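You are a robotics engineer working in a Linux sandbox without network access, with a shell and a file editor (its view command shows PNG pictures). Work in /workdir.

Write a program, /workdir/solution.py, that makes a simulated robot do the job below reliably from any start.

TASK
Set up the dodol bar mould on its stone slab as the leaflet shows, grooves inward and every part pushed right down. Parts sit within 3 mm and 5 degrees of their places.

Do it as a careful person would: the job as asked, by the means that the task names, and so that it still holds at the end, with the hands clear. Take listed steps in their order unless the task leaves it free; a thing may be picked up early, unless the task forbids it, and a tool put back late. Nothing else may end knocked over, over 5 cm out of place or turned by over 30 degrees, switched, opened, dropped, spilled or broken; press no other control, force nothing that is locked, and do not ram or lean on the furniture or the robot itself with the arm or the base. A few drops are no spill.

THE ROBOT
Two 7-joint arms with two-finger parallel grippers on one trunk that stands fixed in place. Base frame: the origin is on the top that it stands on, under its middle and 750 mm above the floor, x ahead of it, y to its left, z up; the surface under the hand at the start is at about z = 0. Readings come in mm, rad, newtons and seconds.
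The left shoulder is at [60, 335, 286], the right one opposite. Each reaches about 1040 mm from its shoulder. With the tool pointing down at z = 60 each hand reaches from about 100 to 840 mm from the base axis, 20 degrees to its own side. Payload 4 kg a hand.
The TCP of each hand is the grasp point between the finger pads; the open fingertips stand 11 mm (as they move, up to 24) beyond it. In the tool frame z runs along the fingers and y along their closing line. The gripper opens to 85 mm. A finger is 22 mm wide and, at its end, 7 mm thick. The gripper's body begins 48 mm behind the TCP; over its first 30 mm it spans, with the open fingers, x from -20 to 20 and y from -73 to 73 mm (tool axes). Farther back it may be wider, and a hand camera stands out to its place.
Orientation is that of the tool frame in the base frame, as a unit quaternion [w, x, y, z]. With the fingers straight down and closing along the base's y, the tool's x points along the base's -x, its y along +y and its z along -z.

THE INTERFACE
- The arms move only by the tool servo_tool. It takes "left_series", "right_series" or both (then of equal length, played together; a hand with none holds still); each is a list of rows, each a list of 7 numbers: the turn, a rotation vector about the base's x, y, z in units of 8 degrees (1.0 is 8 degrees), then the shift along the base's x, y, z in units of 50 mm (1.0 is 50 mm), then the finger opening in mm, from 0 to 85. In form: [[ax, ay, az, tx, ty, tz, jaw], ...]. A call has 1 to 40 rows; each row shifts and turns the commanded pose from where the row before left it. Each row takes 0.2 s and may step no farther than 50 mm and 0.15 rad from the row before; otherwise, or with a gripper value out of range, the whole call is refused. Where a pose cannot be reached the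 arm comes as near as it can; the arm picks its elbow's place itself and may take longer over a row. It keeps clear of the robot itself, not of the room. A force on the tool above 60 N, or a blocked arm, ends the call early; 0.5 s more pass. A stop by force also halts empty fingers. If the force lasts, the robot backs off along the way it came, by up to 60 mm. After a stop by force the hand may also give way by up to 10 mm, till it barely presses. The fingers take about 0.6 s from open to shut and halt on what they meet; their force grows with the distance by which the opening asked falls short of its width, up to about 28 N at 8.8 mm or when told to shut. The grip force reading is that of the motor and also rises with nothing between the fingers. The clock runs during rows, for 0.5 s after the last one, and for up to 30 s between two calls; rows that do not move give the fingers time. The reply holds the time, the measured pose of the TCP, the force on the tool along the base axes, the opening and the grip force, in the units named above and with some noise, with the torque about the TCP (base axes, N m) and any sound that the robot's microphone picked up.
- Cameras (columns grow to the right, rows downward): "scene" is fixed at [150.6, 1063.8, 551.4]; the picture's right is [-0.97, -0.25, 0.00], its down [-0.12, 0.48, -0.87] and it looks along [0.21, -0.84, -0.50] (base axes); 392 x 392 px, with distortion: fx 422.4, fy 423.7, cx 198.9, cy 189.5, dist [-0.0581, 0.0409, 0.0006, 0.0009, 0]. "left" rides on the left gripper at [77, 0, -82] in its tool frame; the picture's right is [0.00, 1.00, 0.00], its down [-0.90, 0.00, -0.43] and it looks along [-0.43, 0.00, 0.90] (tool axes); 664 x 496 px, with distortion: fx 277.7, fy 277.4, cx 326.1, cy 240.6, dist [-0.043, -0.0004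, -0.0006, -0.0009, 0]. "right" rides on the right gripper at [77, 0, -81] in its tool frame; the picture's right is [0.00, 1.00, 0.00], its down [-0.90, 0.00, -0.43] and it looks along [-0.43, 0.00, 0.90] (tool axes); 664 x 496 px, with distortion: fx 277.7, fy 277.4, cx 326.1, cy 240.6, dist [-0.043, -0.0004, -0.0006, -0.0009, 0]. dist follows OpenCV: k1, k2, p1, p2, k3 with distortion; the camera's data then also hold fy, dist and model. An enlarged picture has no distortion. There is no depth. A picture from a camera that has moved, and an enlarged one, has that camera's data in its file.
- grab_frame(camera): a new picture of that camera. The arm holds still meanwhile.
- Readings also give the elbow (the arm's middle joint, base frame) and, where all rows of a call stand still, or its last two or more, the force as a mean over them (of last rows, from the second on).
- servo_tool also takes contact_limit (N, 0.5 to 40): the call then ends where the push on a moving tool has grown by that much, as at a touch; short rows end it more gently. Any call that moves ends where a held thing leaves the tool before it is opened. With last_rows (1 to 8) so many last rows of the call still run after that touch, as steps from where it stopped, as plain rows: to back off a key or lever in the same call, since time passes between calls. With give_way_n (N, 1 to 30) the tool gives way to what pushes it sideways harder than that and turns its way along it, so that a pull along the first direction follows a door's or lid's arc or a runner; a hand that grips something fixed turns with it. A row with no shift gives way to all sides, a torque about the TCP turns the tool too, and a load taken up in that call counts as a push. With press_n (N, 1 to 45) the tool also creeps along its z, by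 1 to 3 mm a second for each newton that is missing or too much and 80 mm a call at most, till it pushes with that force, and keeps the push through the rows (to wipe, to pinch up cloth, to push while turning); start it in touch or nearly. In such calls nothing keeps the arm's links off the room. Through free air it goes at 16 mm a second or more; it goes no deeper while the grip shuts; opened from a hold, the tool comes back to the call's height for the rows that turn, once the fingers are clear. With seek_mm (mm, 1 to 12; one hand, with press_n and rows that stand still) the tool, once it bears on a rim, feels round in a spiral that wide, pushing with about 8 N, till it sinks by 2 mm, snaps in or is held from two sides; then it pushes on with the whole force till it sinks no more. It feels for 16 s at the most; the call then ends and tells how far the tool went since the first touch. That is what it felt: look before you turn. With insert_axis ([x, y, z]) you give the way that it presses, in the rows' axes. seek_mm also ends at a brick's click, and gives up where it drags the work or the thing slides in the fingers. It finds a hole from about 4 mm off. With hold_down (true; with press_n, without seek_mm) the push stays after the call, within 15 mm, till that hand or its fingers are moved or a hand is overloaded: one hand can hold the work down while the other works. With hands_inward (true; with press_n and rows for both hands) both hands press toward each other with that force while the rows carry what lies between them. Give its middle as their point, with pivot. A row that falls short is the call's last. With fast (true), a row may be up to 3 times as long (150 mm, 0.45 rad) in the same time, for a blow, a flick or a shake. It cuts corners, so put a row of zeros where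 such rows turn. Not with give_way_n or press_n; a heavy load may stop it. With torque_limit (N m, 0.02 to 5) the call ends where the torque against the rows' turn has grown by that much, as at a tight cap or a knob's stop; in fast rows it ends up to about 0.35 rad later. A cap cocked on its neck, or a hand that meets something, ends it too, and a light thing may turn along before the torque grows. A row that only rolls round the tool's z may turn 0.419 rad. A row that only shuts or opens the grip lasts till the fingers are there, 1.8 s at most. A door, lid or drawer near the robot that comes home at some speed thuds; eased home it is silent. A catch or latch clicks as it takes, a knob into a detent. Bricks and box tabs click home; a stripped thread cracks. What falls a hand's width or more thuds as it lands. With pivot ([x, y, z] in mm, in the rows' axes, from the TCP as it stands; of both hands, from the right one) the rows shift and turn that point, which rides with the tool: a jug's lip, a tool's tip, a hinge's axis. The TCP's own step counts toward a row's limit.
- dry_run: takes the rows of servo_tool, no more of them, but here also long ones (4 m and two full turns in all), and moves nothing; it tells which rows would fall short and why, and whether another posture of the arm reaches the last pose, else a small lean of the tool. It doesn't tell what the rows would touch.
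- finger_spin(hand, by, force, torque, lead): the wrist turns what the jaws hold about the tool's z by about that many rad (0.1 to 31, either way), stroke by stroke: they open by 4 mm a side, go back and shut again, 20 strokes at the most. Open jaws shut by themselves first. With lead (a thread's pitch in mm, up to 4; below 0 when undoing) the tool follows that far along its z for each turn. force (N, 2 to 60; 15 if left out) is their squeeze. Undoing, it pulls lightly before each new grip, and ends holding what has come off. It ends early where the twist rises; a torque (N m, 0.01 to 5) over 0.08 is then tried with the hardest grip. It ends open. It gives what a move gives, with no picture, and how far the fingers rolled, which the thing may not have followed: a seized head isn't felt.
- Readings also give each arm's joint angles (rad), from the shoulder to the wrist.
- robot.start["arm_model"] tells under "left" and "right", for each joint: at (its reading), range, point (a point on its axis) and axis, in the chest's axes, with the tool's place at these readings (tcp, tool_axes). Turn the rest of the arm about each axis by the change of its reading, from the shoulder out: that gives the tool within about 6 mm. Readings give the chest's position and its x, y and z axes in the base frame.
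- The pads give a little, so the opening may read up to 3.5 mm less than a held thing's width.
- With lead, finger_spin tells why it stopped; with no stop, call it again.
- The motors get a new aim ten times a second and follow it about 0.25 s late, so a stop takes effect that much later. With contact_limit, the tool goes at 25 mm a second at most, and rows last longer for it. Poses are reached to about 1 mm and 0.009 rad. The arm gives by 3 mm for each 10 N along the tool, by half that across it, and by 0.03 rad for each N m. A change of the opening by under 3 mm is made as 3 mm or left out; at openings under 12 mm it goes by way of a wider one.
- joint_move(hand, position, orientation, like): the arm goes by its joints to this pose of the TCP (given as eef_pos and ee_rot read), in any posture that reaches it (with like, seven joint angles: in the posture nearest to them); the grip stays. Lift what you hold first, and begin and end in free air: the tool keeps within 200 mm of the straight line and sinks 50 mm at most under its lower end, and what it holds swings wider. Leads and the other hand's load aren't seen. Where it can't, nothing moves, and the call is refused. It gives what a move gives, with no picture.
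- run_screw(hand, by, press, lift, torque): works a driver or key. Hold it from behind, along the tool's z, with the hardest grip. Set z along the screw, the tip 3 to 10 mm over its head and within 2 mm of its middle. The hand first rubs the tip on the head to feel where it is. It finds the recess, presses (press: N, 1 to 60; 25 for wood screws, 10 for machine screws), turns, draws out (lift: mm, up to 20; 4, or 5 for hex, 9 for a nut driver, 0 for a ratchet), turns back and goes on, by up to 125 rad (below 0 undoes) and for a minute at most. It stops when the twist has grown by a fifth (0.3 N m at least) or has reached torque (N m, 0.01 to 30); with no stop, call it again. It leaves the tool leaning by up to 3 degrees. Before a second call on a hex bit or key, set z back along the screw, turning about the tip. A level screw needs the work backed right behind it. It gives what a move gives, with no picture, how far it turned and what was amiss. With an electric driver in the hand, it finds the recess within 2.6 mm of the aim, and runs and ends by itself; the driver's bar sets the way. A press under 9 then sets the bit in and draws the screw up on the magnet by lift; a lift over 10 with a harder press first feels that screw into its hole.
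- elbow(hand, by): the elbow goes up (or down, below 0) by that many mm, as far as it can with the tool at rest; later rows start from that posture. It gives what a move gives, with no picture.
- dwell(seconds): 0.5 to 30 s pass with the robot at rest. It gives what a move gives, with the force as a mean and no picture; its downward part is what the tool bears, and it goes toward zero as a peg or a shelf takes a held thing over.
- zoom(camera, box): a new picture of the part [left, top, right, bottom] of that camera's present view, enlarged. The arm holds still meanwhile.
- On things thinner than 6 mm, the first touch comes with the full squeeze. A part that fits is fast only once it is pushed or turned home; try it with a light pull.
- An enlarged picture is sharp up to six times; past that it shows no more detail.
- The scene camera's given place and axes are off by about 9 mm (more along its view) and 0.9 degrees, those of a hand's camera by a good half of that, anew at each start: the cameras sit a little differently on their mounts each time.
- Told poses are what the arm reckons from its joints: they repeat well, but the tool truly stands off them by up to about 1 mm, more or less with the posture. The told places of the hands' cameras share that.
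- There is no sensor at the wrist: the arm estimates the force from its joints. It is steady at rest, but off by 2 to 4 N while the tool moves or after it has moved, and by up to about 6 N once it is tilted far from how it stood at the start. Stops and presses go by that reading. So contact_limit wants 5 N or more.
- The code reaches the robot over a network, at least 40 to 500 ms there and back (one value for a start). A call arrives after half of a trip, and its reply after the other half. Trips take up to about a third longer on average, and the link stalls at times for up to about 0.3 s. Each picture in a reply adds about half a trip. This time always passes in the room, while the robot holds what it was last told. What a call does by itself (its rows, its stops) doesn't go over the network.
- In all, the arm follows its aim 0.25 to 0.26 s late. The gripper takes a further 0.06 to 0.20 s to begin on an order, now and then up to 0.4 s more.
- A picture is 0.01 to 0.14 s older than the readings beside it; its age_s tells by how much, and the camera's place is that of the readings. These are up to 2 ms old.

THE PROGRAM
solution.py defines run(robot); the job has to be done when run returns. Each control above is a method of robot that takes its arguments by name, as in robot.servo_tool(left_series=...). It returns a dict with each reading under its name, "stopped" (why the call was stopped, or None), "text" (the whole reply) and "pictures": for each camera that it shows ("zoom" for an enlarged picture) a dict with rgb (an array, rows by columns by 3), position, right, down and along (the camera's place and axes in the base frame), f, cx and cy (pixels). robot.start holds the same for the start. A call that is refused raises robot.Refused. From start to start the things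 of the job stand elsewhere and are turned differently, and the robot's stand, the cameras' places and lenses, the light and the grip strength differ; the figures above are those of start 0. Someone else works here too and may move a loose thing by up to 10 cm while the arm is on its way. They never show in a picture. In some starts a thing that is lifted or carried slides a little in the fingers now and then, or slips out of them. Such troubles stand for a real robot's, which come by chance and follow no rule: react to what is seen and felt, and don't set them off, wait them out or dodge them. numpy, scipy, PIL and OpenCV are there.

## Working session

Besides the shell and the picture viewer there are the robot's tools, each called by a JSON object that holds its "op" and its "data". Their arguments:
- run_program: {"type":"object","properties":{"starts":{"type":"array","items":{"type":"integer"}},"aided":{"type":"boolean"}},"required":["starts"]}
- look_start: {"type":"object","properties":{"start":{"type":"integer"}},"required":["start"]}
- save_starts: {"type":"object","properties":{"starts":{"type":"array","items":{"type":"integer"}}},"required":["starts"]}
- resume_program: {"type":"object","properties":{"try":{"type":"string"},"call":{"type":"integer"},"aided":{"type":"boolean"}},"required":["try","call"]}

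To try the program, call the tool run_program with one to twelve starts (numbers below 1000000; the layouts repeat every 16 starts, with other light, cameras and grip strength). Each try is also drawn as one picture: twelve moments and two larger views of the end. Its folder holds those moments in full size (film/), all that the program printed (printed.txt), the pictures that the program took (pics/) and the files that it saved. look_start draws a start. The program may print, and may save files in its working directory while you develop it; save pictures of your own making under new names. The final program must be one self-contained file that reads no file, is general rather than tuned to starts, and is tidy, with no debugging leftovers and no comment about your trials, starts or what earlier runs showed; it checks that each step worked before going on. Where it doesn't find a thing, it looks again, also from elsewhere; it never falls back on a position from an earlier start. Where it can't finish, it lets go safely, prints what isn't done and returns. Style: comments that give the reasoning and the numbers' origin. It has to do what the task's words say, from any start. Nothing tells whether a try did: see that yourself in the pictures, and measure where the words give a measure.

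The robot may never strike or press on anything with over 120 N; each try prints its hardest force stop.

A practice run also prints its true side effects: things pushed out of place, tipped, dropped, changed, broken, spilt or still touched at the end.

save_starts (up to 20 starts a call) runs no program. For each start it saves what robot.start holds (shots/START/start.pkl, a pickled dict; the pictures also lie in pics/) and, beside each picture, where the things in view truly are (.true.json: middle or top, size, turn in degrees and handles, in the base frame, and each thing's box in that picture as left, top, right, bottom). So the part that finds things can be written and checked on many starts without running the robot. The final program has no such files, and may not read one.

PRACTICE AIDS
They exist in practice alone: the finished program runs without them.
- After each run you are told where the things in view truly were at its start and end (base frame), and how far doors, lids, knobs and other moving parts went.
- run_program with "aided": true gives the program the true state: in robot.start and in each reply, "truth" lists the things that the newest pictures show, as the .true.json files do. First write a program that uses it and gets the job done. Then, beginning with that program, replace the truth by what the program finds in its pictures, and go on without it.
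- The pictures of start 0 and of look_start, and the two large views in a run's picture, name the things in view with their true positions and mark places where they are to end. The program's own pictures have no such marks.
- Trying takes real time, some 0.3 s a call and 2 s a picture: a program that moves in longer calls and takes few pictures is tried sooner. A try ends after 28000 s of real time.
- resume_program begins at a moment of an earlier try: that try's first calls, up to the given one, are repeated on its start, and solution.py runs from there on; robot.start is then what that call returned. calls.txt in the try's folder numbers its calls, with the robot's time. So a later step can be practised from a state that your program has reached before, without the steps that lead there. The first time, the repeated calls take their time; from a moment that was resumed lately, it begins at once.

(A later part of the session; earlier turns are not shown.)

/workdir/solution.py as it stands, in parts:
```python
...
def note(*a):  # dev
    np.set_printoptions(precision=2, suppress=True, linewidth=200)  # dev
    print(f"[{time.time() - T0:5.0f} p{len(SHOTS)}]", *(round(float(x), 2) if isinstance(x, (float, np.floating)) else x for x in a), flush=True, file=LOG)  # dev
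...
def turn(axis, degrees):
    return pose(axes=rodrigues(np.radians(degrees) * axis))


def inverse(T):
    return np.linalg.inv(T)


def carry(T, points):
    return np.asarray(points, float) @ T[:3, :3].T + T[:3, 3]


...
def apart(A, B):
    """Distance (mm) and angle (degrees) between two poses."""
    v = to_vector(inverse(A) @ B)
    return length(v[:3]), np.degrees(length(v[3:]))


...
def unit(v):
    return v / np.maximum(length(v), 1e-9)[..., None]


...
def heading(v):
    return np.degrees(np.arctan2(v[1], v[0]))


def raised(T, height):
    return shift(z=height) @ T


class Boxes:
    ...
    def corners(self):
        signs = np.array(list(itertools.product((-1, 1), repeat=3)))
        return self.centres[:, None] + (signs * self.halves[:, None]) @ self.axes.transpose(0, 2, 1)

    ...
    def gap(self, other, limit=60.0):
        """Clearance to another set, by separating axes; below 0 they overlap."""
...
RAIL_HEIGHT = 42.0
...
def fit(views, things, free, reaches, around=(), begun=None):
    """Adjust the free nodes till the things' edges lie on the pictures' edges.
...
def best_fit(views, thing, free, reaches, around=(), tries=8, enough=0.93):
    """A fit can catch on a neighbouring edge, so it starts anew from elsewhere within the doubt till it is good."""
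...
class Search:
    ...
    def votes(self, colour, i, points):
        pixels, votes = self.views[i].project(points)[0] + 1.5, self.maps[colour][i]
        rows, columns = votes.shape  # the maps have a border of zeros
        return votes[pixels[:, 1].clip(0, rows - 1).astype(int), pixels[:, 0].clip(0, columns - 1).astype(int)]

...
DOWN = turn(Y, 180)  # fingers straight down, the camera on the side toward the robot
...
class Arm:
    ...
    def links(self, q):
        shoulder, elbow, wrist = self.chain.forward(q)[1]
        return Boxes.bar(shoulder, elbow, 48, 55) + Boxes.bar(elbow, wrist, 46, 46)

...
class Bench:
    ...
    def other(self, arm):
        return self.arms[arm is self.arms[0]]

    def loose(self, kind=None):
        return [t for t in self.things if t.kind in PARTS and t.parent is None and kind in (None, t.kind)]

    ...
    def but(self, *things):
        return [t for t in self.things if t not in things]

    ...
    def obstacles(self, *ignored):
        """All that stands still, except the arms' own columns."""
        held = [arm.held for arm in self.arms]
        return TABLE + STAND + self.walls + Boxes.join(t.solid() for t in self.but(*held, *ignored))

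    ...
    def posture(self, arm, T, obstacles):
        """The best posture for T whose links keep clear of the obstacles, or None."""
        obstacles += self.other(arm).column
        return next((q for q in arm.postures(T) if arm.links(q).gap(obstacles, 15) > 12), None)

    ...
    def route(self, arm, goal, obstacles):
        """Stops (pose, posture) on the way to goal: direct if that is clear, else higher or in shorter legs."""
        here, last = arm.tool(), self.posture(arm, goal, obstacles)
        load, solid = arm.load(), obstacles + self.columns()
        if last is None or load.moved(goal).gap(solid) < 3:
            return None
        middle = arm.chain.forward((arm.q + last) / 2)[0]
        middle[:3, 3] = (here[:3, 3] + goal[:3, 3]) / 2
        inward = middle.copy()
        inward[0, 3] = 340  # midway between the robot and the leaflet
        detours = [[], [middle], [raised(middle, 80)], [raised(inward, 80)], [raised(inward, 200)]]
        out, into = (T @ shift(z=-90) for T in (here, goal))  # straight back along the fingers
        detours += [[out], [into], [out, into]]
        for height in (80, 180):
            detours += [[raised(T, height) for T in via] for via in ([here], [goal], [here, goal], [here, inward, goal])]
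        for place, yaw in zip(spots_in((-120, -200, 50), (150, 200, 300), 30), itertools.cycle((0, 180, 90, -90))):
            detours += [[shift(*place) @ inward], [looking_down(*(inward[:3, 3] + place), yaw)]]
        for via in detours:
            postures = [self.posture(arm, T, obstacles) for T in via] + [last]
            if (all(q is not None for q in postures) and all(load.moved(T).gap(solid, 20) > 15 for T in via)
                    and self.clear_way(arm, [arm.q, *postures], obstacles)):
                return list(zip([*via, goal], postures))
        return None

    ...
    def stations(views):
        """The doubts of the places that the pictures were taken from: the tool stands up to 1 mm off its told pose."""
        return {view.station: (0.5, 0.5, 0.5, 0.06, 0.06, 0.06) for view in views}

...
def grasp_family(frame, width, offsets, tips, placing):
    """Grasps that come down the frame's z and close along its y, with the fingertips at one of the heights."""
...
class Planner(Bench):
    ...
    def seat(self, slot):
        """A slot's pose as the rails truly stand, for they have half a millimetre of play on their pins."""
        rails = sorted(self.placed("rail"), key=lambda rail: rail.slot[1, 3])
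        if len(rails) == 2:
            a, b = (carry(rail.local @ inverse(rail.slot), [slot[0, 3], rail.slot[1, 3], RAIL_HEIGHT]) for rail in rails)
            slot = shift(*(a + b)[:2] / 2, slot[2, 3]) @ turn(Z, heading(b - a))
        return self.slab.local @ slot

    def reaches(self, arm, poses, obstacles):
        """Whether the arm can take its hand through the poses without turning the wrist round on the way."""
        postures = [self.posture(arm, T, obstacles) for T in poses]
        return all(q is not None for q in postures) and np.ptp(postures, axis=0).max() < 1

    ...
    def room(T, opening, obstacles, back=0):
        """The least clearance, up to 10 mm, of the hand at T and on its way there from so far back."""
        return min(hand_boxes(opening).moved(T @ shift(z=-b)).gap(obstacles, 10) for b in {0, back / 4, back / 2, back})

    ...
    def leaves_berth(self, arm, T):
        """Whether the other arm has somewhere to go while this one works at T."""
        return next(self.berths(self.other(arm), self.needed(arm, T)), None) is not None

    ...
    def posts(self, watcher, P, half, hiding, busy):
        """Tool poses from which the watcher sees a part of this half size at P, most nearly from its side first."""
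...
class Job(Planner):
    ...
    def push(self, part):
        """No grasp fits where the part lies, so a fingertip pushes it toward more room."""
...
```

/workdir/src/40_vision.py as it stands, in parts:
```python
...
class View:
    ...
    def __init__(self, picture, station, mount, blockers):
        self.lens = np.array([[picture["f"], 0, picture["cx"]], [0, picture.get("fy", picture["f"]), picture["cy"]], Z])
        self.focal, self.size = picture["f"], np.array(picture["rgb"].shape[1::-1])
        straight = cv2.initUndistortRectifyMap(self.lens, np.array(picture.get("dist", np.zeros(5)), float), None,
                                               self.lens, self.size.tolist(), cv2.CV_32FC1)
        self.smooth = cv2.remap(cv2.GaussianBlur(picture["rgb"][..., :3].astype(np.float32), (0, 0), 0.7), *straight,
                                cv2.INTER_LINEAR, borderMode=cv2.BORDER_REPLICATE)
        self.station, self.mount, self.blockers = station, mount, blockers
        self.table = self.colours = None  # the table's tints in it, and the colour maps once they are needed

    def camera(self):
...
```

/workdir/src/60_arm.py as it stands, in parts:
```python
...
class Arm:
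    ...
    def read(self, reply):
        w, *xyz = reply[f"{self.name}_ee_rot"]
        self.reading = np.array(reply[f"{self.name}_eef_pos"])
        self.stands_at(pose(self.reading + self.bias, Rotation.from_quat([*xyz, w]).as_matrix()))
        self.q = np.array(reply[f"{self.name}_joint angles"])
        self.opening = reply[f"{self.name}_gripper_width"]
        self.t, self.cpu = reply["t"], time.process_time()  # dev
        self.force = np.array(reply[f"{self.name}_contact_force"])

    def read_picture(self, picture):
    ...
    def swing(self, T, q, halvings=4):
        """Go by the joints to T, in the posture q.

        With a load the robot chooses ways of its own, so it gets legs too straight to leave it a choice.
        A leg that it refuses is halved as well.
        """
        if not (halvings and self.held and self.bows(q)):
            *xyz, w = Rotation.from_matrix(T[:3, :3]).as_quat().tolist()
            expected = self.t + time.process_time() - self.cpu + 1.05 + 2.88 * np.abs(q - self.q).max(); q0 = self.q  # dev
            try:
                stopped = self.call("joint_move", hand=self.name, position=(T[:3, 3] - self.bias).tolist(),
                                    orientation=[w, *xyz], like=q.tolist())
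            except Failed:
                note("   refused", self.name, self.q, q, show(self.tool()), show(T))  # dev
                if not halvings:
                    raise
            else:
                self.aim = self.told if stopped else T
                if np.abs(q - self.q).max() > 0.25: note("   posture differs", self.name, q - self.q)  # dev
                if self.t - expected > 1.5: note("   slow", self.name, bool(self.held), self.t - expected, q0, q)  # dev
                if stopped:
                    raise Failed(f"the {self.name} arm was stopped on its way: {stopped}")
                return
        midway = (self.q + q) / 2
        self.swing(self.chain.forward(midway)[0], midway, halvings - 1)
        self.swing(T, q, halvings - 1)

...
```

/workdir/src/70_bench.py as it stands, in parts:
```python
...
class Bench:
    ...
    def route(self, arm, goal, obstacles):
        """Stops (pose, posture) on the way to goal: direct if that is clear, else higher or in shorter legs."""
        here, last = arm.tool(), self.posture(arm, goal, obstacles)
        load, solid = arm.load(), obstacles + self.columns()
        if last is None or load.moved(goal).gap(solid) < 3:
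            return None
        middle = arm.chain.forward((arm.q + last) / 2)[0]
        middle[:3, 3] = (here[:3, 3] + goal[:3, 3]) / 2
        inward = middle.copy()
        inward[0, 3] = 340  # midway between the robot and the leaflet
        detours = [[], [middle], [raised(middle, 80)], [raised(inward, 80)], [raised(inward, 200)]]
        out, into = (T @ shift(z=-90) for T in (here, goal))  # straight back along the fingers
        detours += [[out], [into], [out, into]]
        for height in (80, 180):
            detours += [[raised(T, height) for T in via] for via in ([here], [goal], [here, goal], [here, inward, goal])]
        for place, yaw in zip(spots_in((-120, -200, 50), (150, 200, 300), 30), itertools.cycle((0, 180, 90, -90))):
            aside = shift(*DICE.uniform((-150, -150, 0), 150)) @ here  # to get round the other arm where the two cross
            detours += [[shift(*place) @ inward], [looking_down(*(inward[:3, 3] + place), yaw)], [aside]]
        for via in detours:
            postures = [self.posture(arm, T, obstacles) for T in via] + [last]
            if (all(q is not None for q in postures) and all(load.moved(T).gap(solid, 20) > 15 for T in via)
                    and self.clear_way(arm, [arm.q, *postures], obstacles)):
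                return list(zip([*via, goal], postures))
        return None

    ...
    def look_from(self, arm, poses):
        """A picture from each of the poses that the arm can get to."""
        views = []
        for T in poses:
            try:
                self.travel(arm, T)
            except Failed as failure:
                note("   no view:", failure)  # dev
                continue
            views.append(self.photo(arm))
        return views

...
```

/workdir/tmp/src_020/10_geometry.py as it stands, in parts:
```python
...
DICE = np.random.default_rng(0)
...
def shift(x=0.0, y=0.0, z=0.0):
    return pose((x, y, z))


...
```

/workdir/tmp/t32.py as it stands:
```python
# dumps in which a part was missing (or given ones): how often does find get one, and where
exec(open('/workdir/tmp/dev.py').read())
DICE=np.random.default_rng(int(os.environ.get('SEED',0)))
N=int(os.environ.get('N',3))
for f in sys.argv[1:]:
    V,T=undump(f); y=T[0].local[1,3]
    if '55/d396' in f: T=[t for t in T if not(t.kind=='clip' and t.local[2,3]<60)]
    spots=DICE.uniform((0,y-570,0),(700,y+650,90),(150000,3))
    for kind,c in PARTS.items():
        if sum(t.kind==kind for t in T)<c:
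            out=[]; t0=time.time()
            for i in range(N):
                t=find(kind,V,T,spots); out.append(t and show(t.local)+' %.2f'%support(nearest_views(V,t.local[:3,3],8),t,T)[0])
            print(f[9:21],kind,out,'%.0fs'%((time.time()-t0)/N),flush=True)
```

```bash
cd /workdir; cat src/90_job.py
```

```text
# ---------------------------------------------------------------------------
# The job: fetch a part, put it in, see that it sits, and so on to the last.
# ---------------------------------------------------------------------------
class Job(Planner):
    TOUCH = 8.0        # N; the force reading is off by up to 4 N in motion
    CARRY = 115.0      # a carried part's underside clears the finished mould, which is 90 mm high
    PATIENCE = 16      # mishaps in a row, with no part gained, after which the job is given up

    # Taking a part ---------------------------------------------------------
    def pick(self, plan):
        arm, part, grasp = plan.arm, plan.part, plan.grasp
        note("pick", part.kind, show(part.world()), arm.name, "cost", plan.cost, "grasp", show(grasp.tool), plan.opening)  # dev
        T = levelled(part.world()) @ grasp.tool
        self.withdraw(self.other(arm), self.needed(arm, T))
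        arm.grip(plan.opening)
        self.travel(arm, T @ shift(z=-self.STAND_OFF))
        views = []
        for back in (40, 0):  # look before each leg, since someone may have moved things meanwhile
            views.append(self.photo(arm))
            self.check_loose(views, part)
            T = levelled(part.world()) @ grasp.tool
            if arm.slide(T @ shift(z=-back), contact_limit=self.TOUCH) and apart(arm.tool(), T)[0] > 3:
                raise Failed(f"the hand met something on its way to the {part.kind}")
        if part.kind == "divider" and not grasp.placing:
            self.feel_for_ground(arm, grasp.width)
        self.take(arm, part, grasp)
        self.lift(arm)

    def feel_for_ground(self, arm, width):
        """A flat divider offers 4 mm of edge, too little to go by sight. The tips must just graze the ground when shut."""
        growth = fingertip(width) - fingertip(arm.jaw)
        arm.slide(arm.tool() @ shift(z=growth + 4), contact_limit=self.TOUCH, pace=1.5)
        note("   ground", growth, arm.force, arm.tool()[:3, 3])  # dev
        if growth > 2:
            arm.slide(arm.tool() @ shift(z=1 - growth))

    def push(self, part):
        """No grasp fits where the part lies, so a fingertip pushes it toward more room."""
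        arm, opening, T, way = self.plan_push(part)
        note("push", part.kind, show(part.world()), arm.name, opening, show(T), way)  # dev
        self.withdraw(self.other(arm), self.needed(arm, T) + self.needed(arm, shift(*way) @ T))
        arm.grip(opening)
        self.travel(arm, raised(T, self.STAND_OFF))
        if not arm.slide(T, contact_limit=self.TOUCH) or apart(arm.tool(), T)[0] < 2:
            arm.slide(shift(*way) @ arm.tool(), contact_limit=self.TOUCH)
            note("   pushed", arm.tool()[:3, 3] - T[:3, 3], arm.force)  # dev
            arm.slide(shift(*-unit(way)) @ arm.tool())
        self.lift(arm)

    def check_loose(self, views, part):
        """Refine a part's pose, and make sure that it and its neighbours are still where they were."""
        part.local = levelled(part.local)
        upright = np.abs(part.local[2, :3]) > 0.7  # pictures from above tell its height worse than the survey did
        doubt = np.r_[np.where(upright, 0.15, 2), np.where(upright, 1.5, (1, 0.5, 0.5))]
        best_fit(views, part, {part: doubt}, (3, 1.5, 1), self.but(part), tries=4, enough=0.8)
        draw(views[-1], self.loose(), self.things, "pick")  # dev
        share = support(views[-1:], part, self.things, 0.5)[0]
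        note("   sees True", part.kind, share, 99, show(part.world()))  # dev
        if share < 0.5:
            raise Failed(f"the {part.kind} isn't where it was")
        for thing in self.loose():
            if thing is not part and thing.solid().gap(part.solid(), 200) < 150:
                seen = Thing(thing.kind, thing.local)  # off to the side of the picture it may seem 3 mm off
                fit(views[-1:], [seen], {seen: (2, 2, 2, 1, 1, 1)}, (5, 2), self.but(thing))
                share, count = support(views[-1:], seen, self.but(thing), 1.5)
                note("   sees False", thing.kind, share, count)  # dev
                if share < 0.3 and count > 40:
                    raise Failed(f"the {thing.kind} beside it isn't where it was")

    def take(self, arm, part, grasp):
        """Shut the fingers on a part. They square it, so it then sits in them as the grasp says."""
        arm.grip(0)
        arm.width = grasp.width
        note("   gripped", arm.opening, arm.force)  # dev
        if not arm.grips():
            raise Failed(f"the fingers shut to {arm.opening} mm on the {part.kind}, not to {grasp.width} mm")
        arm.held, part.parent, part.local = part, arm.hand, inverse(grasp.tool)

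    def lift(self, arm):
        """Raise the hand and its load straight up into free air."""
        rise = self.CARRY - arm.load().moved(arm.tool()).corners()[..., 2].min()
        if rise > 0:
            arm.slide(raised(arm.tool(), min(rise, 20)), raised(arm.tool(), rise), pace=20)
        self.check_hold(arm)

    def check_hold(self, arm):
        if arm.held and not arm.grips():
            part, arm.held = arm.held, None
            self.things.remove(part)
            raise Failed(f"the {part.kind} slipped out of the fingers")

    def let_go(self, arm, opening, back=70):
        """Open the fingers and draw them off along their length."""
        part, arm.held = arm.held, None
        part.hang_on(None)
        arm.grip(opening)
        arm.slide(arm.tool() @ shift(z=-back), pace=20)

    @staticmethod
    def play(arm, slide, twist):
        """The doubt of a held part's pose: it can slide on the pads and twist between them, but no more."""
        closing = np.abs(arm.held.local[1, :3]) > 0.7
        doubt = np.r_[np.where(closing, 0.4, slide), np.where(closing, twist, 0.4)]
        doubt[3] = 2 * twist if closing[2] else doubt[3]  # held by its narrow faces, it can also roll
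        return doubt

    def fit_held(self, arm, views):
        """Find how the part sits in the fingers, allowing that it has slid."""
        part, before = arm.held, arm.held.local
        for slide, twist, reaches, tries in ((2, 2, (3, 1.5, 1), 2), (10, 10, (10, 5, 2.5, 1), 16)):
            part.local = before
            free = {part: self.play(arm, slide, twist), **self.stations(v for v in views if v.arm is not arm)}
            share = best_fit(views, part, free, reaches, self.but(part), tries, enough=0.85)
            note("   held", share, six(inverse(before) @ part.local))  # dev
            if share > 0.75:
                break
        if share < 0.45:
            part.local = before
            raise Failed(f"the pictures don't show how the {part.kind} sits in the fingers")

    def hand_over(self, giver):
        """Pass the held part to the other hand, which takes it the way that it goes into the mould."""
        part, taker = giver.held, self.other(giver)
        plan = self.handover(giver, part, inverse(part.local), giver.width)
        if plan is None:
            raise Failed(f"the {part.kind} can't be passed to the other hand")
        grasp = plan.grasp
        note("handover", show(plan.giver_pose), show(grasp.tool))  # dev
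        self.travel(giver, plan.giver_pose)
        self.check_hold(giver)
        taker.grip(grasp.width + 20)
        self.travel(taker, part.world() @ grasp.tool @ shift(z=-90))
        for back in (40, 0):
            views = [self.photo(arm) for arm in self.arms]
            self.fit_held(giver, views)
            for view in views: draw(view, [part], self.things, "pass")  # dev
            T = part.world() @ grasp.tool
            if self.room(T, taker.jaw, hand_boxes(giver.opening).moved(giver.tool()), 40) < 2:
                raise Failed(f"the {part.kind} has slid too far to be passed on")
            if taker.slide(T @ shift(z=-back), contact_limit=self.TOUCH):
                raise Failed(f"the hand met something on its way to the {part.kind}")
        self.take(taker, part, grasp)
        giver.held = None
        giver.grip(giver.width + 16)
        giver.slide(giver.tool() @ shift(z=-90), pace=20)
        self.check_hold(taker)
        self.withdraw(giver)
        return taker

    def put_down(self, arm):
        """Lay the held part on a free stretch of the table."""
        part, obstacles = arm.held, self.obstacles()
        for P in itertools.islice(self.free_places(arm), 200):
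            T = P @ inverse(part.local)
            hover = raised(T, self.CARRY)
            if (self.room(T, arm.width + 16, obstacles + self.columns(), 70) > 0
                    and self.reaches(arm, [T, hover, T @ shift(z=-70)], obstacles + self.other(arm).mast)
                    and self.leaves_berth(arm, T)):
                self.withdraw(self.other(arm), self.needed(arm, T))
                self.travel(arm, hover)
                arm.slide(raised(T, -3), contact_limit=self.TOUCH)
                return self.let_go(arm, arm.width + 16)
        raise Failed(f"there is no free place for the {part.kind}")

    # Putting it in ---------------------------------------------------------
    def set_in(self, arm):
        part = arm.held
        setting = self.setting(arm, part, part.local)
        if setting is None:
            raise Failed(f"the {part.kind} can't be put in the way that it is held")
        part.local, slot, entry = part.local @ setting.symmetry, setting.slot, ENTRY[part.kind]
        note("set", part.kind, arm.name, show(self.seat(slot)), "tool", show(self.above(arm, slot, 0)))  # dev
        self.travel(arm, self.above(arm, slot, entry + self.HOVER))
        self.check_hold(arm)
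        self.take_post(arm, slot)
        self.check_mould(arm, slot)
        for _ in range(3):
            self.line_up(arm, slot)
            if self.insert(arm, slot):
                break
            arm.slide(raised(arm.tool(), entry + 10 - self.height(part, slot)), pace=20)
        else:
            raise Failed(f"the {part.kind} doesn't go in")
        self.let_go(arm, setting.opening)
        self.check_seated(arm, part, slot)
        self.withdraw(self.other(arm))

    def above(self, arm, slot, height):
        """The tool's pose that holds the part so high above its place."""
        return raised(self.seat(slot), height) @ inverse(arm.held.local)

    def height(self, part, slot):
        return part.world()[2, 3] - self.seat(slot)[2, 3]

    def take_post(self, arm, slot):
        """Bring the other hand's camera to where it sees the part go in."""
        watcher, part = self.other(arm), arm.held
        entry, hand = ENTRY[part.kind], hand_boxes(round(arm.width) + 16)
        path = [self.above(arm, slot, h) for h in (0, entry, entry + self.HOVER)]
        path.append(path[0] @ shift(z=-70))
        postures = [arm.q] + [self.posture(arm, T, self.obstacles()) for T in path]
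        busy = Boxes.join([hand.moved(T) for T in path] + [arm.links(q).grown(8) for q in postures if q is not None])
        hiding = hand.moved(path[1]) + STAND + self.columns()
        watcher.open_wide()
        for T in itertools.islice(self.posts(watcher, raised(self.seat(slot), entry), part.shape.half, hiding, busy), 25):
            stops = [] if max(apart(watcher.tool(), T)) < 5 else self.way(watcher, T)
            if stops is not None:
                note("   post", (T @ watcher.mount.local)[:3, 3] - self.seat(slot)[:3, 3])  # dev
                return self.follow(watcher, stops)
        return self.withdraw(watcher, busy)  # its berth gives a view as well, though a poorer one

    def watch(self, arm, part, slot):
        """A picture from each hand; the watcher's is enlarged on the part and its place."""
        focus = np.r_[part.solid().corners(), part.shape.solid.moved(raised(self.seat(slot), 10)).corners()]
        return [self.photo(arm), self.photo(self.other(arm), focus.reshape(-1, 3))]

    def check_mould(self, arm, slot):
        """From high above: is the mould where it was, and how does the part sit in the fingers?"""
        views = [self.photo(each) for each in self.arms]
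        built = [self.slab, *self.placed()]
        fit(views, built, {self.slab: self.SLAB_DOUBT, **self.stations(views)},
            (3, 1.5, 1), self.things)
        share = support(views, self.slab, self.things)[0]
        note("   slab", share, show(self.slab.local))  # dev
        if share < 0.45:
            raise Failed("the slab isn't where it was")
        self.fit_held(arm, views)
        for view in views: draw(view, [arm.held, *built], self.things, "high")  # dev

    def measure(self, arm, slot):
        """Fit the held part and the mould in the same pictures, so that the cameras' own errors drop out."""
        part, views = arm.held, self.watch(arm, arm.held, slot)
        self.fit_held(arm, views)
        free = {part: self.play(arm, 1, 1) * [1, 0.5, 1, 0.5, 1, 0.5], **self.stations(views),
                **{rail: (0.3, 0.3, 0.1, 0.1, 0.05, 0.1) for rail in self.placed("rail")}}
        fit(views, [part, self.slab, *self.placed()], free, (1.5, 1, 0.7), self.things)
        for view in views: draw(view, [part, self.slab, *self.placed()], self.things, "low")  # dev

    def line_up(self, arm, slot):
        """Hover just over the entry, and correct till both ends of the part stand over their places."""
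        part, height = arm.held, ENTRY[arm.held.kind] + 4
        ends = np.array([-X, X]) * part.shape.half[0] - part.shape.half[2] * Z
        for _ in range(3):
            stopped = arm.slide(self.above(arm, slot, height), contact_limit=self.TOUCH)
            self.check_hold(arm)
            if stopped:
                arm.slide(raised(arm.tool(), 6))
            self.measure(arm, slot)
            miss = carry(inverse(self.seat(slot)) @ part.world(), ends) - ends
            note("   miss", miss.ravel(), "aim-told", arm.aim[:3, 3] - arm.told[:3, 3], "fit", arm.tool()[:3, 3] - arm.told[:3, 3])  # dev
            if np.abs(miss[:, :2]).max() < LEEWAY[part.kind]:
                break

    def insert(self, arm, slot):
        """Lower the part into its place and push it right down. Returns whether it got there."""
        part, entry = arm.held, ENTRY[arm.held.kind]
        arm.slide(self.above(arm, slot, entry - 5), contact_limit=self.TOUCH, pace=3)
        note("   entered", self.height(part, slot) - entry, arm.force, six(inverse(self.seat(slot)) @ part.world()))  # dev
        if self.height(part, slot) > entry - 3:
            arm.stay(press_n=10, seek_mm=2.5, insert_axis=[0, 0, -1])
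            note("   sought", self.height(part, slot) - entry, arm.force, six(inverse(self.seat(slot)) @ part.world()), arm.text[:300])  # dev
            if self.height(part, slot) > entry - 3:
                return False
        arm.slide(raised(arm.tool(), -self.height(part, slot) - 3), contact_limit=15, pace=5)
        note("   down", self.height(part, slot), arm.force, six(inverse(self.seat(slot)) @ part.world()))  # dev
        if self.height(part, slot) > 6:  # pressing would only wedge it
            raise Failed(f"something is in the way of the {part.kind}")
        arm.stay(4, press_n=20, insert_axis=[0, 0, -1])
        note("   pressed", self.height(part, slot), arm.force, six(inverse(self.seat(slot)) @ part.world()))  # dev
        self.check_hold(arm)
        return self.height(part, slot) < 2

    def check_seated(self, arm, part, slot):
        """With the fingers off it, see whether the part sits right down in its place."""
        views = self.watch(arm, part, slot)
        fit(views, [self.slab, *self.placed()], self.stations(views), (1.5, 1), self.things)
        part.local = self.seat(slot)
        share = best_fit(views, part, {part: (1, 1, 3, 1, 1, 0.5)}, (4, 2, 1), self.but(part), enough=0.85)
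        note("   seated", share, six(inverse(self.slab.local @ slot) @ part.local))  # dev
        for view in views: draw(view, [part, self.slab, *self.placed()], self.things, "seated")  # dev
        if share < 0.5 or not self.admit(part):
            raise Failed(f"the {part.kind} doesn't sit in its place")

    # The whole -------------------------------------------------------------
    def next_kind(self):
        return next((kind for kind in SLOTS if self.free_slots(kind)), None)

    def add_part(self, kind):
        plan = self.plan_fetch(kind)
        if plan is None:
            if not self.loose(kind):
                raise Failed(f"no loose {kind} is to be seen")
            self.push(min(self.loose(kind), key=lambda part: apart(part.local, self.slab.local)[0] * DICE.uniform(1, 2)))
            raise Failed(f"no grasp fitted the {kind} where it lay")
        self.pick(plan)
        arm = plan.arm
        if not self.setting(arm, arm.held, arm.held.local):
            arm = self.hand_over(arm)
        self.set_in(arm)

    def clear_hands(self):
        """Get both hands empty and into free air, from wherever a step ended."""
        for arm in sorted(self.arms, key=lambda arm: arm.held is not None):
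            if arm.held and not arm.grips():
                self.things.remove(arm.held)
                arm.held = None
            if arm.held:
                self.lift(arm)
                self.put_down(arm)
            elif arm.load().moved(arm.tool()).gap(self.obstacles() + self.other(arm).body()) < 25:
                arm.grip(max(arm.jaw, arm.opening + 6, 13))
                arm.slide(arm.tool() @ shift(z=-60), pace=20)
            self.lift(arm)
            arm.open_wide()

    def inspect(self):
        """A last look from all round the finished mould; it leaves both hands well clear."""
        for arm in self.arms:
            self.lift(arm)
            arm.open_wide()
        self.check_built([view for arm in self.arms for view in self.look_at_slab(arm)])
        if self.next_kind():
            raise Failed(f"one {self.next_kind()} is no longer in its place")

    def work(self):
        """Build the mould. After any mishap the hands are cleared and everything is looked for anew."""
        most = 0
        while self.mishaps < self.PATIENCE:
            try:
                self.clear_hands()
                self.take_stock()
                while self.next_kind():
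                    self.add_part(self.next_kind())
                    if len(self.placed()) > most:
                        most, self.mishaps = len(self.placed()), 0
                return self.inspect()
            except (Failed, ValueError, cv2.error) as failure:  # the latter two: a fit that has broken down
                note("FAILED", failure)  # dev
                if not isinstance(failure, Failed): traceback.print_exc(file=LOG)  # dev
                print(f"Mishap: {failure}.")
                self.mishaps += 1
        return self.give_up()

    def give_up(self):
        """Leave the hands empty and clear. A part that has no free place is lowered till it rests, and let go."""
        with contextlib.suppress(Failed):
            self.clear_hands()
        for arm in self.arms:
            with contextlib.suppress(Failed):
                if arm.held:
                    arm.slide(raised(arm.tool(), -arm.tool()[2, 3]), contact_limit=self.TOUCH)
                    self.let_go(arm, arm.width + 16)
                    self.lift(arm)
                self.withdraw(arm)


def run(robot):
    job = Job(robot)
    if os.path.exists("/workdir/tmp/hook.py"): exec(open("/workdir/tmp/hook.py").read(), {**globals(), "job": job})  # dev
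    try:  # dev
        job.work()  # dev
    except Exception: traceback.print_exc(file=__import__("sys").stdout)  # dev
    #FINAL job.work()
    undone = [f"{len(job.free_slots(kind))} x {kind}" for kind in SLOTS if job.free_slots(kind)]
    print("Not in place: " + ", ".join(undone) if undone else "The mould is set up.")
```

```bash
cd /workdir; python - <<'E'
import re
p='src/70_bench.py'
s=open(p).read()
old="""            aside = shift(*DICE.uniform((-150, -150, 0), 150)) @ here  # to get round the other arm where the two cross
"""
new="""            # Where the two arms cross, the way out mostly leads toward the robot and to the arm's own side.
            aside = shift(*DICE.uniform((-160, -30, -40), (40, 200, 160)) * [1, arm.side, 1]) @ here
"""
assert old in s
open(p,'w').write(s.replace(old,new))
E
cat tmp/t40.py; cat tmp/simall.sh; cat build.sh; ./build.sh; export OMP_NUM_THREADS=1; time python tmp/t40.py 29 30 2>&1 | tail -20
```

```text
# offline: freshly scattered layouts
__name__='x'; exec(open('/workdir/tmp/sim.py').read())
EV=[]
def note(*a):
    if a[0] in('handover','push'): EV.append(a[0]+(' '+a[1]+' '+a[2] if a[0]=='push' else ''))
def layout(seed):
    r=np.random.default_rng(seed); j=mkjob(int(r.integers(16))); sl=j.slab
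    furn=lambda:Boxes.join(t.solid() for t in j.things if t.kind in('tray','leaflet'))
    for _ in range(200):
        T=shift(r.uniform(275,410),sl.local[1,3]+r.uniform(-15,15),SLAB_TOP)@turn(Z,90*r.integers(4)+r.uniform(-25,25))
        if SHAPES['slab'].solid.moved(T).gap(furn())>8: sl.local=T; break
    parts=[t for t in j.loose() if t.kind!='divider' or r.random()<.05]; j.things=j.but(*parts)
    for p in parts:
        tray=[t for t in j.things if t.kind=='tray' and (t.local[1,3]>sl.local[1,3])==(p.kind in('rail','clip'))][0]
        x0={'rail':-80,'clip':90,'end board':90,'divider':-50}[p.kind]
        hard=Boxes.join(t.solid() for t in j.things if t.kind!='tray')+j.walls+STAND+j.columns(); floor=Boxes.join(t.solid() for t in j.things if t.kind=='tray')+TABLE
        while 1:
            T=shift(tray.local[0,3]+x0+r.uniform(-130,110),tray.local[1,3]+r.uniform(-125,125),60)@turn(Z,r.uniform(0,360))@turn(X,90*(r.random()<.15))
            while p.shape.solid.moved(T).gap(floor,3)>.4: T=raised(T,-.3)
            if p.shape.solid.moved(T).gap(hard,20)>8: break
        p.local=T; j.things.append(p)
    return j
for seed in range(int(sys.argv[1]),int(sys.argv[2])):
    j=layout(seed); EV.clear(); t0=time.time(); pp=j.plan_push
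    def push(part,j=j):
        p=j.plan_push(part); note('push',part.kind,show(part.local)); part.local=shift(*p.way)@part.local
    j.push=push
    for arm in j.arms: j.withdraw(arm)
    while j.next_kind() and j.mishaps<5:
        try: j.add_part(j.next_kind()); j.mishaps=0
        except (Failed,ValueError) as f:
            j.mishaps+=1
            if 'no grasp' not in str(f): EV.append('FAILED '+str(f)+' in '+'>'.join(x.name for x in traceback.extract_tb(f.__traceback__)[2:])+' '+str([a.tool()[:3,3].round() for a in j.arms])+str(j.slab.local[:2,3].round()))
            try:
                j.clear_hands()
                for arm in j.arms: j.withdraw(arm)
            except (Failed,ValueError) as f: EV.append('FAILED2 '+str(f))
    print(seed,'DONE' if not j.next_kind() else 'STUCK '+str([show(t.local) for t in j.loose(j.next_kind())]),'%.0fs'%(time.time()-t0),EV.count('handover'),[e for e in EV if e!='handover'],flush=True)
cd /workdir
OMP_NUM_THREADS=1 python tmp/sim.py 0 1 2 3 4 5 6 7 > tmp/o1 2>&1 &
OMP_NUM_THREADS=1 python tmp/sim.py 8 9 10 11 12 13 14 15 > tmp/o2 2>&1; wait
cat tmp/o1 tmp/o2 > tmp/oall
#!/bin/bash
# ./build.sh [final]
cd /workdir
if [ "$1" = final ]; then
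  cat $(ls src/*.py | grep -v 01_dev) | grep -v '# dev$' | sed 's/#FINAL //' > solution.py
else
  cat src/*.py > solution.py
fi
python -m py_compile solution.py && wc -l solution.py
2149 solution.py
29 DONE 66s 3 []
real	1m7.312s
user	1m6.842s
sys	0m0.139s
```

```bash
cd /workdir; export OMP_NUM_THREADS=1; time bash tmp/simall.sh; grep -c FAILED tmp/oall; tail -3 tmp/oall | cut -c1-200
```

```text
0
[  181 p0] set clip left [348.6 198.9 73.2] y-7.2 p0.0 r-0.1 tool [348.6 199.0 100.2] y172.8 p-0.0 r-179.9
[  181 p0]    post [  -0.   -229.36  172.6 ]
44 swings
real	3m1.705s
user	5m46.121s
sys	0m0.229s
```

```bash
cd /workdir; export OMP_NUM_THREADS=1; (timeout 560 python tmp/t40.py 200 215 > tmp/oa 2>&1 &) ; timeout 560 python tmp/t40.py 215 230 > tmp/ob 2>&1; sleep 5; cat tmp/oa tmp/ob | cut -c1-200
```

```text
200 DONE 12s 0 []
201 DONE 11s 0 []
202 DONE 43s 0 []
203 DONE 19s 0 []
204 DONE 5s 0 []
205 DONE 4s 0 []
206 DONE 24s 0 []
207 DONE 27s 1 []
208 DONE 17s 2 []
209 DONE 5s 0 []
210 DONE 48s 1 []
211 DONE 20s 0 []
212 DONE 9s 0 []
213 DONE 43s 1 []
214 DONE 4s 1 []
215 DONE 19s 0 []
216 DONE 4s 0 []
217 DONE 7s 0 []
218 DONE 17s 0 []
219 DONE 5s 1 []
220 DONE 30s 2 []
221 DONE 9s 1 []
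222 DONE 14s 0 []
223 DONE 31s 2 []
224 DONE 47s 0 []
225 DONE 40s 0 []
226 DONE 39s 2 []
227 DONE 49s 1 []
228 DONE 31s 1 []
229 DONE 4s 0 []
```

```bash
cd /workdir; python - <<'E'
p='src/60_arm.py'
s=open(p).read()
old="""        self.force = np.array(reply[f"{self.name}_contact_force"])
"""
assert old in s
s=s.replace(old,old[:-1]+"  # dev\n")
open(p,'w').write(s)
p='src/70_bench.py'
s=open(p).read()
old="""            except Failed as failure:
                note("   no view:", failure)  # dev
"""
assert old in s
s=s.replace(old,"""            except Failed:
                note("   no view")  # dev
""")
open(p,'w').write(s)
E
./build.sh final; awk 'length>120{print FILENAME": "FNR": "length}' solution.py | wc -l; awk 'length>120' solution.py; python -m pyflakes solution.py 2>&1 | head; grep -n "note(\|dev\b\|DEBUG\|SHOTS\|open(" solution.py
```

```text
2080 solution.py
21
            self.rows.append([*(a + (b - a) * s / whole), *unit(b - a), *normals[0], *normals[1], *widths, radius, side])
    """The table's tints between two values of y, which stand for the picture's colour cast; None if too little shows."""
        votes = np.array([[self.votes(colour, i, spots) for i in range(len(self.views))] for colour in self.maps], np.float32)
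        """Breed poses outside the barred boxes: the best of each round are shaken, ever more gently, to give the next."""
        """Whether the arm gets from each posture to the next with room to spare: 25 mm at the hand, 8 mm at the links."""
            at_ends = np.minimum(gaps(a), gaps(b))  # a leg that begins or ends in a tight place may stay nearly as tight
            detours += [[raised(T, height) for T in via] for via in ([here], [goal], [here, goal], [here, inward, goal])]
            share = best_fit(seeing, part, {part: (0.7, 0.7, 1, 1, 0.5, 0.5)}, (2, 1), self.but(part), tries=3, enough=0.75)
    for x, (depth, tip), pitch, yaw in itertools.product(offsets, enumerate(tips), (0, 15, -15, 30, -30, 45, -45), (0, 180)):
        grasps += grasp_family(turn(X, angle), round(np.ptp(corners[:, 1])), half[0] * np.linspace(-0.9, 0.9, 9), tips, False)
            a, b = (carry(rail.local @ inverse(rail.slot), [slot[0, 3], rail.slot[1, 3], RAIL_HEIGHT]) for rail in rails)
            gain = 7 - distance / 50 if room > 2 else room + distance / 100  # if none is enough, a long one changes most
        T = turn(Z, heading(P[:3, 0]) + 90 * DICE.integers(4)) @ turn(Y, DICE.choice([0, 0, 25, -25])) @ turn(X, roll) @ DOWN
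            if T is None or any(self.room(shift(*way * share) @ T, opening, obstacles) < 0.4 for share in np.linspace(0, 1, 8)):
                    if self.reaches(arm, ends + ups, self.obstacles(part) + self.other(arm).mast) and self.leaves_berth(arm, T):
                if giver.links(self.posture(giver, A, obstacles)).gap(taker.links(self.posture(taker, B, obstacles))) > 40:
        for azimuth, elevation, distance, lift in itertools.product(range(0, 360, 15), (25, 35, 48), (280, 340, 410), (8, -8, 24)):
            candidates.append((cost + 0.3 * (lift != 8), azimuth - 180, 90 - elevation - 25 + lift, P[:3, 3] + distance * out))
        """A flat divider offers 4 mm of edge, too little to go by sight. The tips must just graze the ground when shut."""
        for T in itertools.islice(self.posts(watcher, raised(self.seat(slot), entry), part.shape.half, hiding, busy), 25):
            self.push(min(self.loose(kind), key=lambda part: apart(part.local, self.slab.local)[0] * DICE.uniform(1, 2)))
python3.13: No module named pyflakes
```

```bash
cd /workdir; cp -r src tmp/src_before_tidy; python - <<'E'
import glob
reps=[
("""            self.rows.append([*(a + (b - a) * s / whole), *unit(b - a), *normals[0], *normals[1], *widths, radius, side])
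""","""            point = a + (b - a) * s / whole
            self.rows.append([*point, *unit(b - a), *normals[0], *normals[1], *widths, radius, side])
"""),
('''    """The table's tints between two values of y, which stand for the picture's colour cast; None if too little shows."""''',
 '''    """The table's tints between two values of y, to stand for the picture's colour cast; None if too little shows."""'''),
("""        votes = np.array([[self.votes(colour, i, spots) for i in range(len(self.views))] for colour in self.maps], np.float32)
""","""        votes = np.float32([[self.votes(colour, i, spots) for i in range(len(self.views))] for colour in self.maps])
"""),
('''"""Breed poses outside the barred boxes: the best of each round are shaken, ever more gently, to give the next."""''',
 '''"""Breed poses outside the barred boxes: each round's best are shaken, ever more gently, to give the next."""'''),
('''"""Whether the arm gets from each posture to the next with room to spare: 25 mm at the hand, 8 mm at the links."""''',
 '''"""Whether the arm gets from each posture to the next with 25 mm to spare at the hand and 8 at the links."""'''),
("# a leg that begins or ends in a tight place may stay nearly as tight","# a leg that has a tight end may stay nearly as tight"),
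("""        for height in (80, 180):
            detours += [[raised(T, height) for T in via] for via in ([here], [goal], [here, goal], [here, inward, goal])]
""","""        for height, via in itertools.product((80, 180), ([here], [goal], [here, goal], [here, inward, goal])):
            detours.append([raised(T, height) for T in via])
"""),
("""            share = best_fit(seeing, part, {part: (0.7, 0.7, 1, 1, 0.5, 0.5)}, (2, 1), self.but(part), tries=3, enough=0.75)
""","""            free = {part: (0.7, 0.7, 1, 1, 0.5, 0.5)}
            share = best_fit(seeing, part, free, (2, 1), self.but(part), tries=3, enough=0.75)
"""),
("""    for x, (depth, tip), pitch, yaw in itertools.product(offsets, enumerate(tips), (0, 15, -15, 30, -30, 45, -45), (0, 180)):
""","""    pitches = 0, 15, -15, 30, -30, 45, -45
    for x, (depth, tip), pitch, yaw in itertools.product(offsets, enumerate(tips), pitches, (0, 180)):
"""),
("""        grasps += grasp_family(turn(X, angle), round(np.ptp(corners[:, 1])), half[0] * np.linspace(-0.9, 0.9, 9), tips, False)
""","""        offsets = half[0] * np.linspace(-0.9, 0.9, 9)
        grasps += grasp_family(turn(X, angle), round(np.ptp(corners[:, 1])), offsets, tips, False)
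"""),
("""            a, b = (carry(rail.local @ inverse(rail.slot), [slot[0, 3], rail.slot[1, 3], RAIL_HEIGHT]) for rail in rails)
""","""            a, b = (carry(r.local @ inverse(r.slot), [slot[0, 3], r.slot[1, 3], RAIL_HEIGHT]) for r in rails)
"""),
("""            gain = 7 - distance / 50 if room > 2 else room + distance / 100  # if none is enough, a long one changes most
""","""            gain = 7 - distance / 50 if room > 2 else room + distance / 100  # if none will do, a long one changes most
"""),
("""        T = turn(Z, heading(P[:3, 0]) + 90 * DICE.integers(4)) @ turn(Y, DICE.choice([0, 0, 25, -25])) @ turn(X, roll) @ DOWN
""","""        yaw, pitch = heading(P[:3, 0]) + 90 * DICE.integers(4), DICE.choice([0, 0, 25, -25])
        T = turn(Z, yaw) @ turn(Y, pitch) @ turn(X, roll) @ DOWN
"""),
("""            if T is None or any(self.room(shift(*way * share) @ T, opening, obstacles) < 0.4 for share in np.linspace(0, 1, 8)):
""","""            if T is None or any(self.room(shift(*step) @ T, opening, obstacles) < 0.4 for step in np.linspace(0, way, 8)):
"""),
("""                    if self.reaches(arm, ends + ups, self.obstacles(part) + self.other(arm).mast) and self.leaves_berth(arm, T):
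""","""                    if (self.reaches(arm, ends + ups, self.obstacles(part) + self.other(arm).mast)
                            and self.leaves_berth(arm, T)):
"""),
("""                if giver.links(self.posture(giver, A, obstacles)).gap(taker.links(self.posture(taker, B, obstacles))) > 40:
""","""                links = [arm.links(self.posture(arm, T, obstacles)) for arm, T in ((giver, A), (taker, B))]
                if links[0].gap(links[1]) > 40:
"""),
("""        for azimuth, elevation, distance, lift in itertools.product(range(0, 360, 15), (25, 35, 48), (280, 340, 410), (8, -8, 24)):
""","""        for azimuth, elevation, distance, lift in itertools.product(
                range(0, 360, 15), (25, 35, 48), (280, 340, 410), (8, -8, 24)):
"""),
("""            candidates.append((cost + 0.3 * (lift != 8), azimuth - 180, 90 - elevation - 25 + lift, P[:3, 3] + distance * out))
""","""            lean = 90 - elevation - 25 + lift
            candidates.append((cost + 0.3 * (lift != 8), azimuth - 180, lean, P[:3, 3] + distance * out))
"""),
('''"""A flat divider offers 4 mm of edge, too little to go by sight. The tips must just graze the ground when shut."""''',
 '''"""A flat divider offers 4 mm of edge, too little to go by sight. Shut, the tips must graze the ground."""'''),
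("""        for T in itertools.islice(self.posts(watcher, raised(self.seat(slot), entry), part.shape.half, hiding, busy), 25):
""","""        posts = self.posts(watcher, raised(self.seat(slot), entry), part.shape.half, hiding, busy)
        for T in itertools.islice(posts, 25):
"""),
("""            self.push(min(self.loose(kind), key=lambda part: apart(part.local, self.slab.local)[0] * DICE.uniform(1, 2)))
""","""            self.push(min(self.loose(kind), key=lambda t: apart(t.local, self.slab.local)[0] * DICE.uniform(1, 2)))
"""),
("""        fit(views, built, {self.slab: self.SLAB_DOUBT, **self.stations(views)},
            (3, 1.5, 1), self.things)
""","""        fit(views, built, {self.slab: self.SLAB_DOUBT, **self.stations(views)}, (3, 1.5, 1), self.things)
"""),
]
files={p:open(p).read() for p in glob.glob('src/*.py')}
for a,b in reps:
    n=[p for p,s in files.items() if a in s]
    assert len(n)==1,(a,n)
    files[n[0]]=files[n[0]].replace(a,b)
for p,s in files.items(): open(p,'w').write(s)
E
./build.sh final; awk 'length>120' solution.py
python - <<'E'
import ast,builtins,collections,re,numpy as np
src=open('/workdir/solution.py').read()
t=ast.parse(src)
names=collections.Counter(re.findall(r'[A-Za-z_]\w*',src))
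defs=set()
for n in ast.walk(t):
    if isinstance(n,(ast.FunctionDef,ast.ClassDef)): defs.add(n.name)
    elif isinstance(n,ast.Name) and isinstance(n.ctx,ast.Store): defs.add(n.id)
    elif isinstance(n,ast.arg): defs.add(n.arg)
    elif isinstance(n,ast.alias): defs.add(n.asname or n.name)
    elif isinstance(n,ast.ExceptHandler) and n.name: defs.add(n.name)
loads={n.id for n in ast.walk(t) if isinstance(n,ast.Name) and isinstance(n.ctx,ast.Load)}
print('undefined',loads-defs-set(dir(builtins)))
aload={n.attr for n in ast.walk(t) if isinstance(n,ast.Attribute) and isinstance(n.ctx,ast.Load)}
astore={n.attr for n in ast.walk(t) if isinstance(n,ast.Attribute) and isinstance(n.ctx,ast.Store)}
print('unused attr',astore-aload)
print('unused defs',{d for d in defs if d not in loads and d not in aload})
for f in ast.walk(t):
    if isinstance(f,ast.FunctionDef):
        st={n.id for n in ast.walk(f) if isinstance(n,ast.Name) and isinstance(n.ctx,ast.Store)}|{a.arg for a in f.args.args}
        ld={n.id for n in ast.walk(f) if isinstance(n,ast.Name) and isinstance(n.ctx,ast.Load)}
        if st-ld-{'_','self'}: print(f.name,st-ld-{'_'})
print(np.linspace(0,np.array([1.,2,3]),3))
E
```

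```text
2089 solution.py
            if T is None or any(self.room(shift(*step) @ T, opening, obstacles) < 0.4 for step in np.linspace(0, way, 8)):
undefined set()
unused attr set()
unused defs {'run', '_', '__add__'}
check_mould {'slot'}
[[0.  0.  0. ]
 [0.5 1.  1.5]
 [1.  2.  3. ]]
```

```bash
cd /workdir; python - <<'E'
import glob
reps=[
("""any(self.room(shift(*step) @ T, opening, obstacles) < 0.4 for step in np.linspace(0, way, 8)):""",
 """any(self.room(shift(*s) @ T, opening, obstacles) < 0.4 for s in np.linspace(0, way, 8)):"""),
("def check_mould(self, arm, slot):","def check_mould(self, arm):"),
("self.check_mould(arm, slot)","self.check_mould(arm)"),
("""        self.table = self.colours = None  # the table's tints in it, and the colour maps once they are needed
""","""        self.arm = self.table = self.colours = None  # whose camera took it, the table's tints in it, its colour maps
"""),
]
files={p:open(p).read() for p in glob.glob('src/*.py')}
for a,b in reps:
    n=[p for p,s in files.items() if a in s]
    assert n,(a,n)
    for k in n: files[k]=files[k].replace(a,b)
for p,s in files.items(): open(p,'w').write(s)
E
grep -n check_mould tmp/sim.py tmp/dev.py; ./build.sh; export OMP_NUM_THREADS=1; (timeout 300 python tmp/t40.py 207 210 > tmp/oa 2>&1 &) ; timeout 300 python tmp/t40.py 220 223 > tmp/ob 2>&1; sleep 15; cat tmp/oa tmp/ob | cut -c1-200; cat tmp/hard.sh | head -20
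```

```text
tmp/sim.py:25:    j.take=take; j.photo=lambda *a:None; j.check_loose=lambda *a:None; j.fit_held=lambda *a:None; j.check_mould=lambda *a:None; j.measure=lambda *a:None
2158 solution.py
207 DONE 23s 1 []
208 DONE 13s 2 []
209 DONE 5s 0 []
220 DONE 24s 2 []
221 DONE 6s 1 []
222 DONE 10s 0 []
export OMP_NUM_THREADS=1 OPENBLAS_NUM_THREADS=1; cd /workdir
python tmp/t32.py runs/016_start22/d183_stock.pkl runs/020_start48/d336_stock.pkl runs/020_start50/d{207,341,368}_stock.pkl runs/020_start54/d096_stock.pkl runs/021_start67/d660_stock.pkl > tmp/o1 2>&1 &
python tmp/t32.py runs/020_start50/d411_stock.pkl runs/020_start51/d{295,351}_stock.pkl runs/020_start59/d146_stock.pkl runs/020_start55/d396_stock.pkl runs/021_start69/d602_stock.pkl runs/021_start70/d548_stock.pkl > tmp/o2 2>&1; wait; cat tmp/o1 tmp/o2
```

```bash
cd /workdir; ./build.sh final; awk 'length>120' solution.py; ls tmp/hook.py 2>&1; md5sum solution.py
```

```text
2089 solution.py
ls: cannot access 'tmp/hook.py': No such file or directory
29cff48a937c1c4cb329413b64f97e42  solution.py
```

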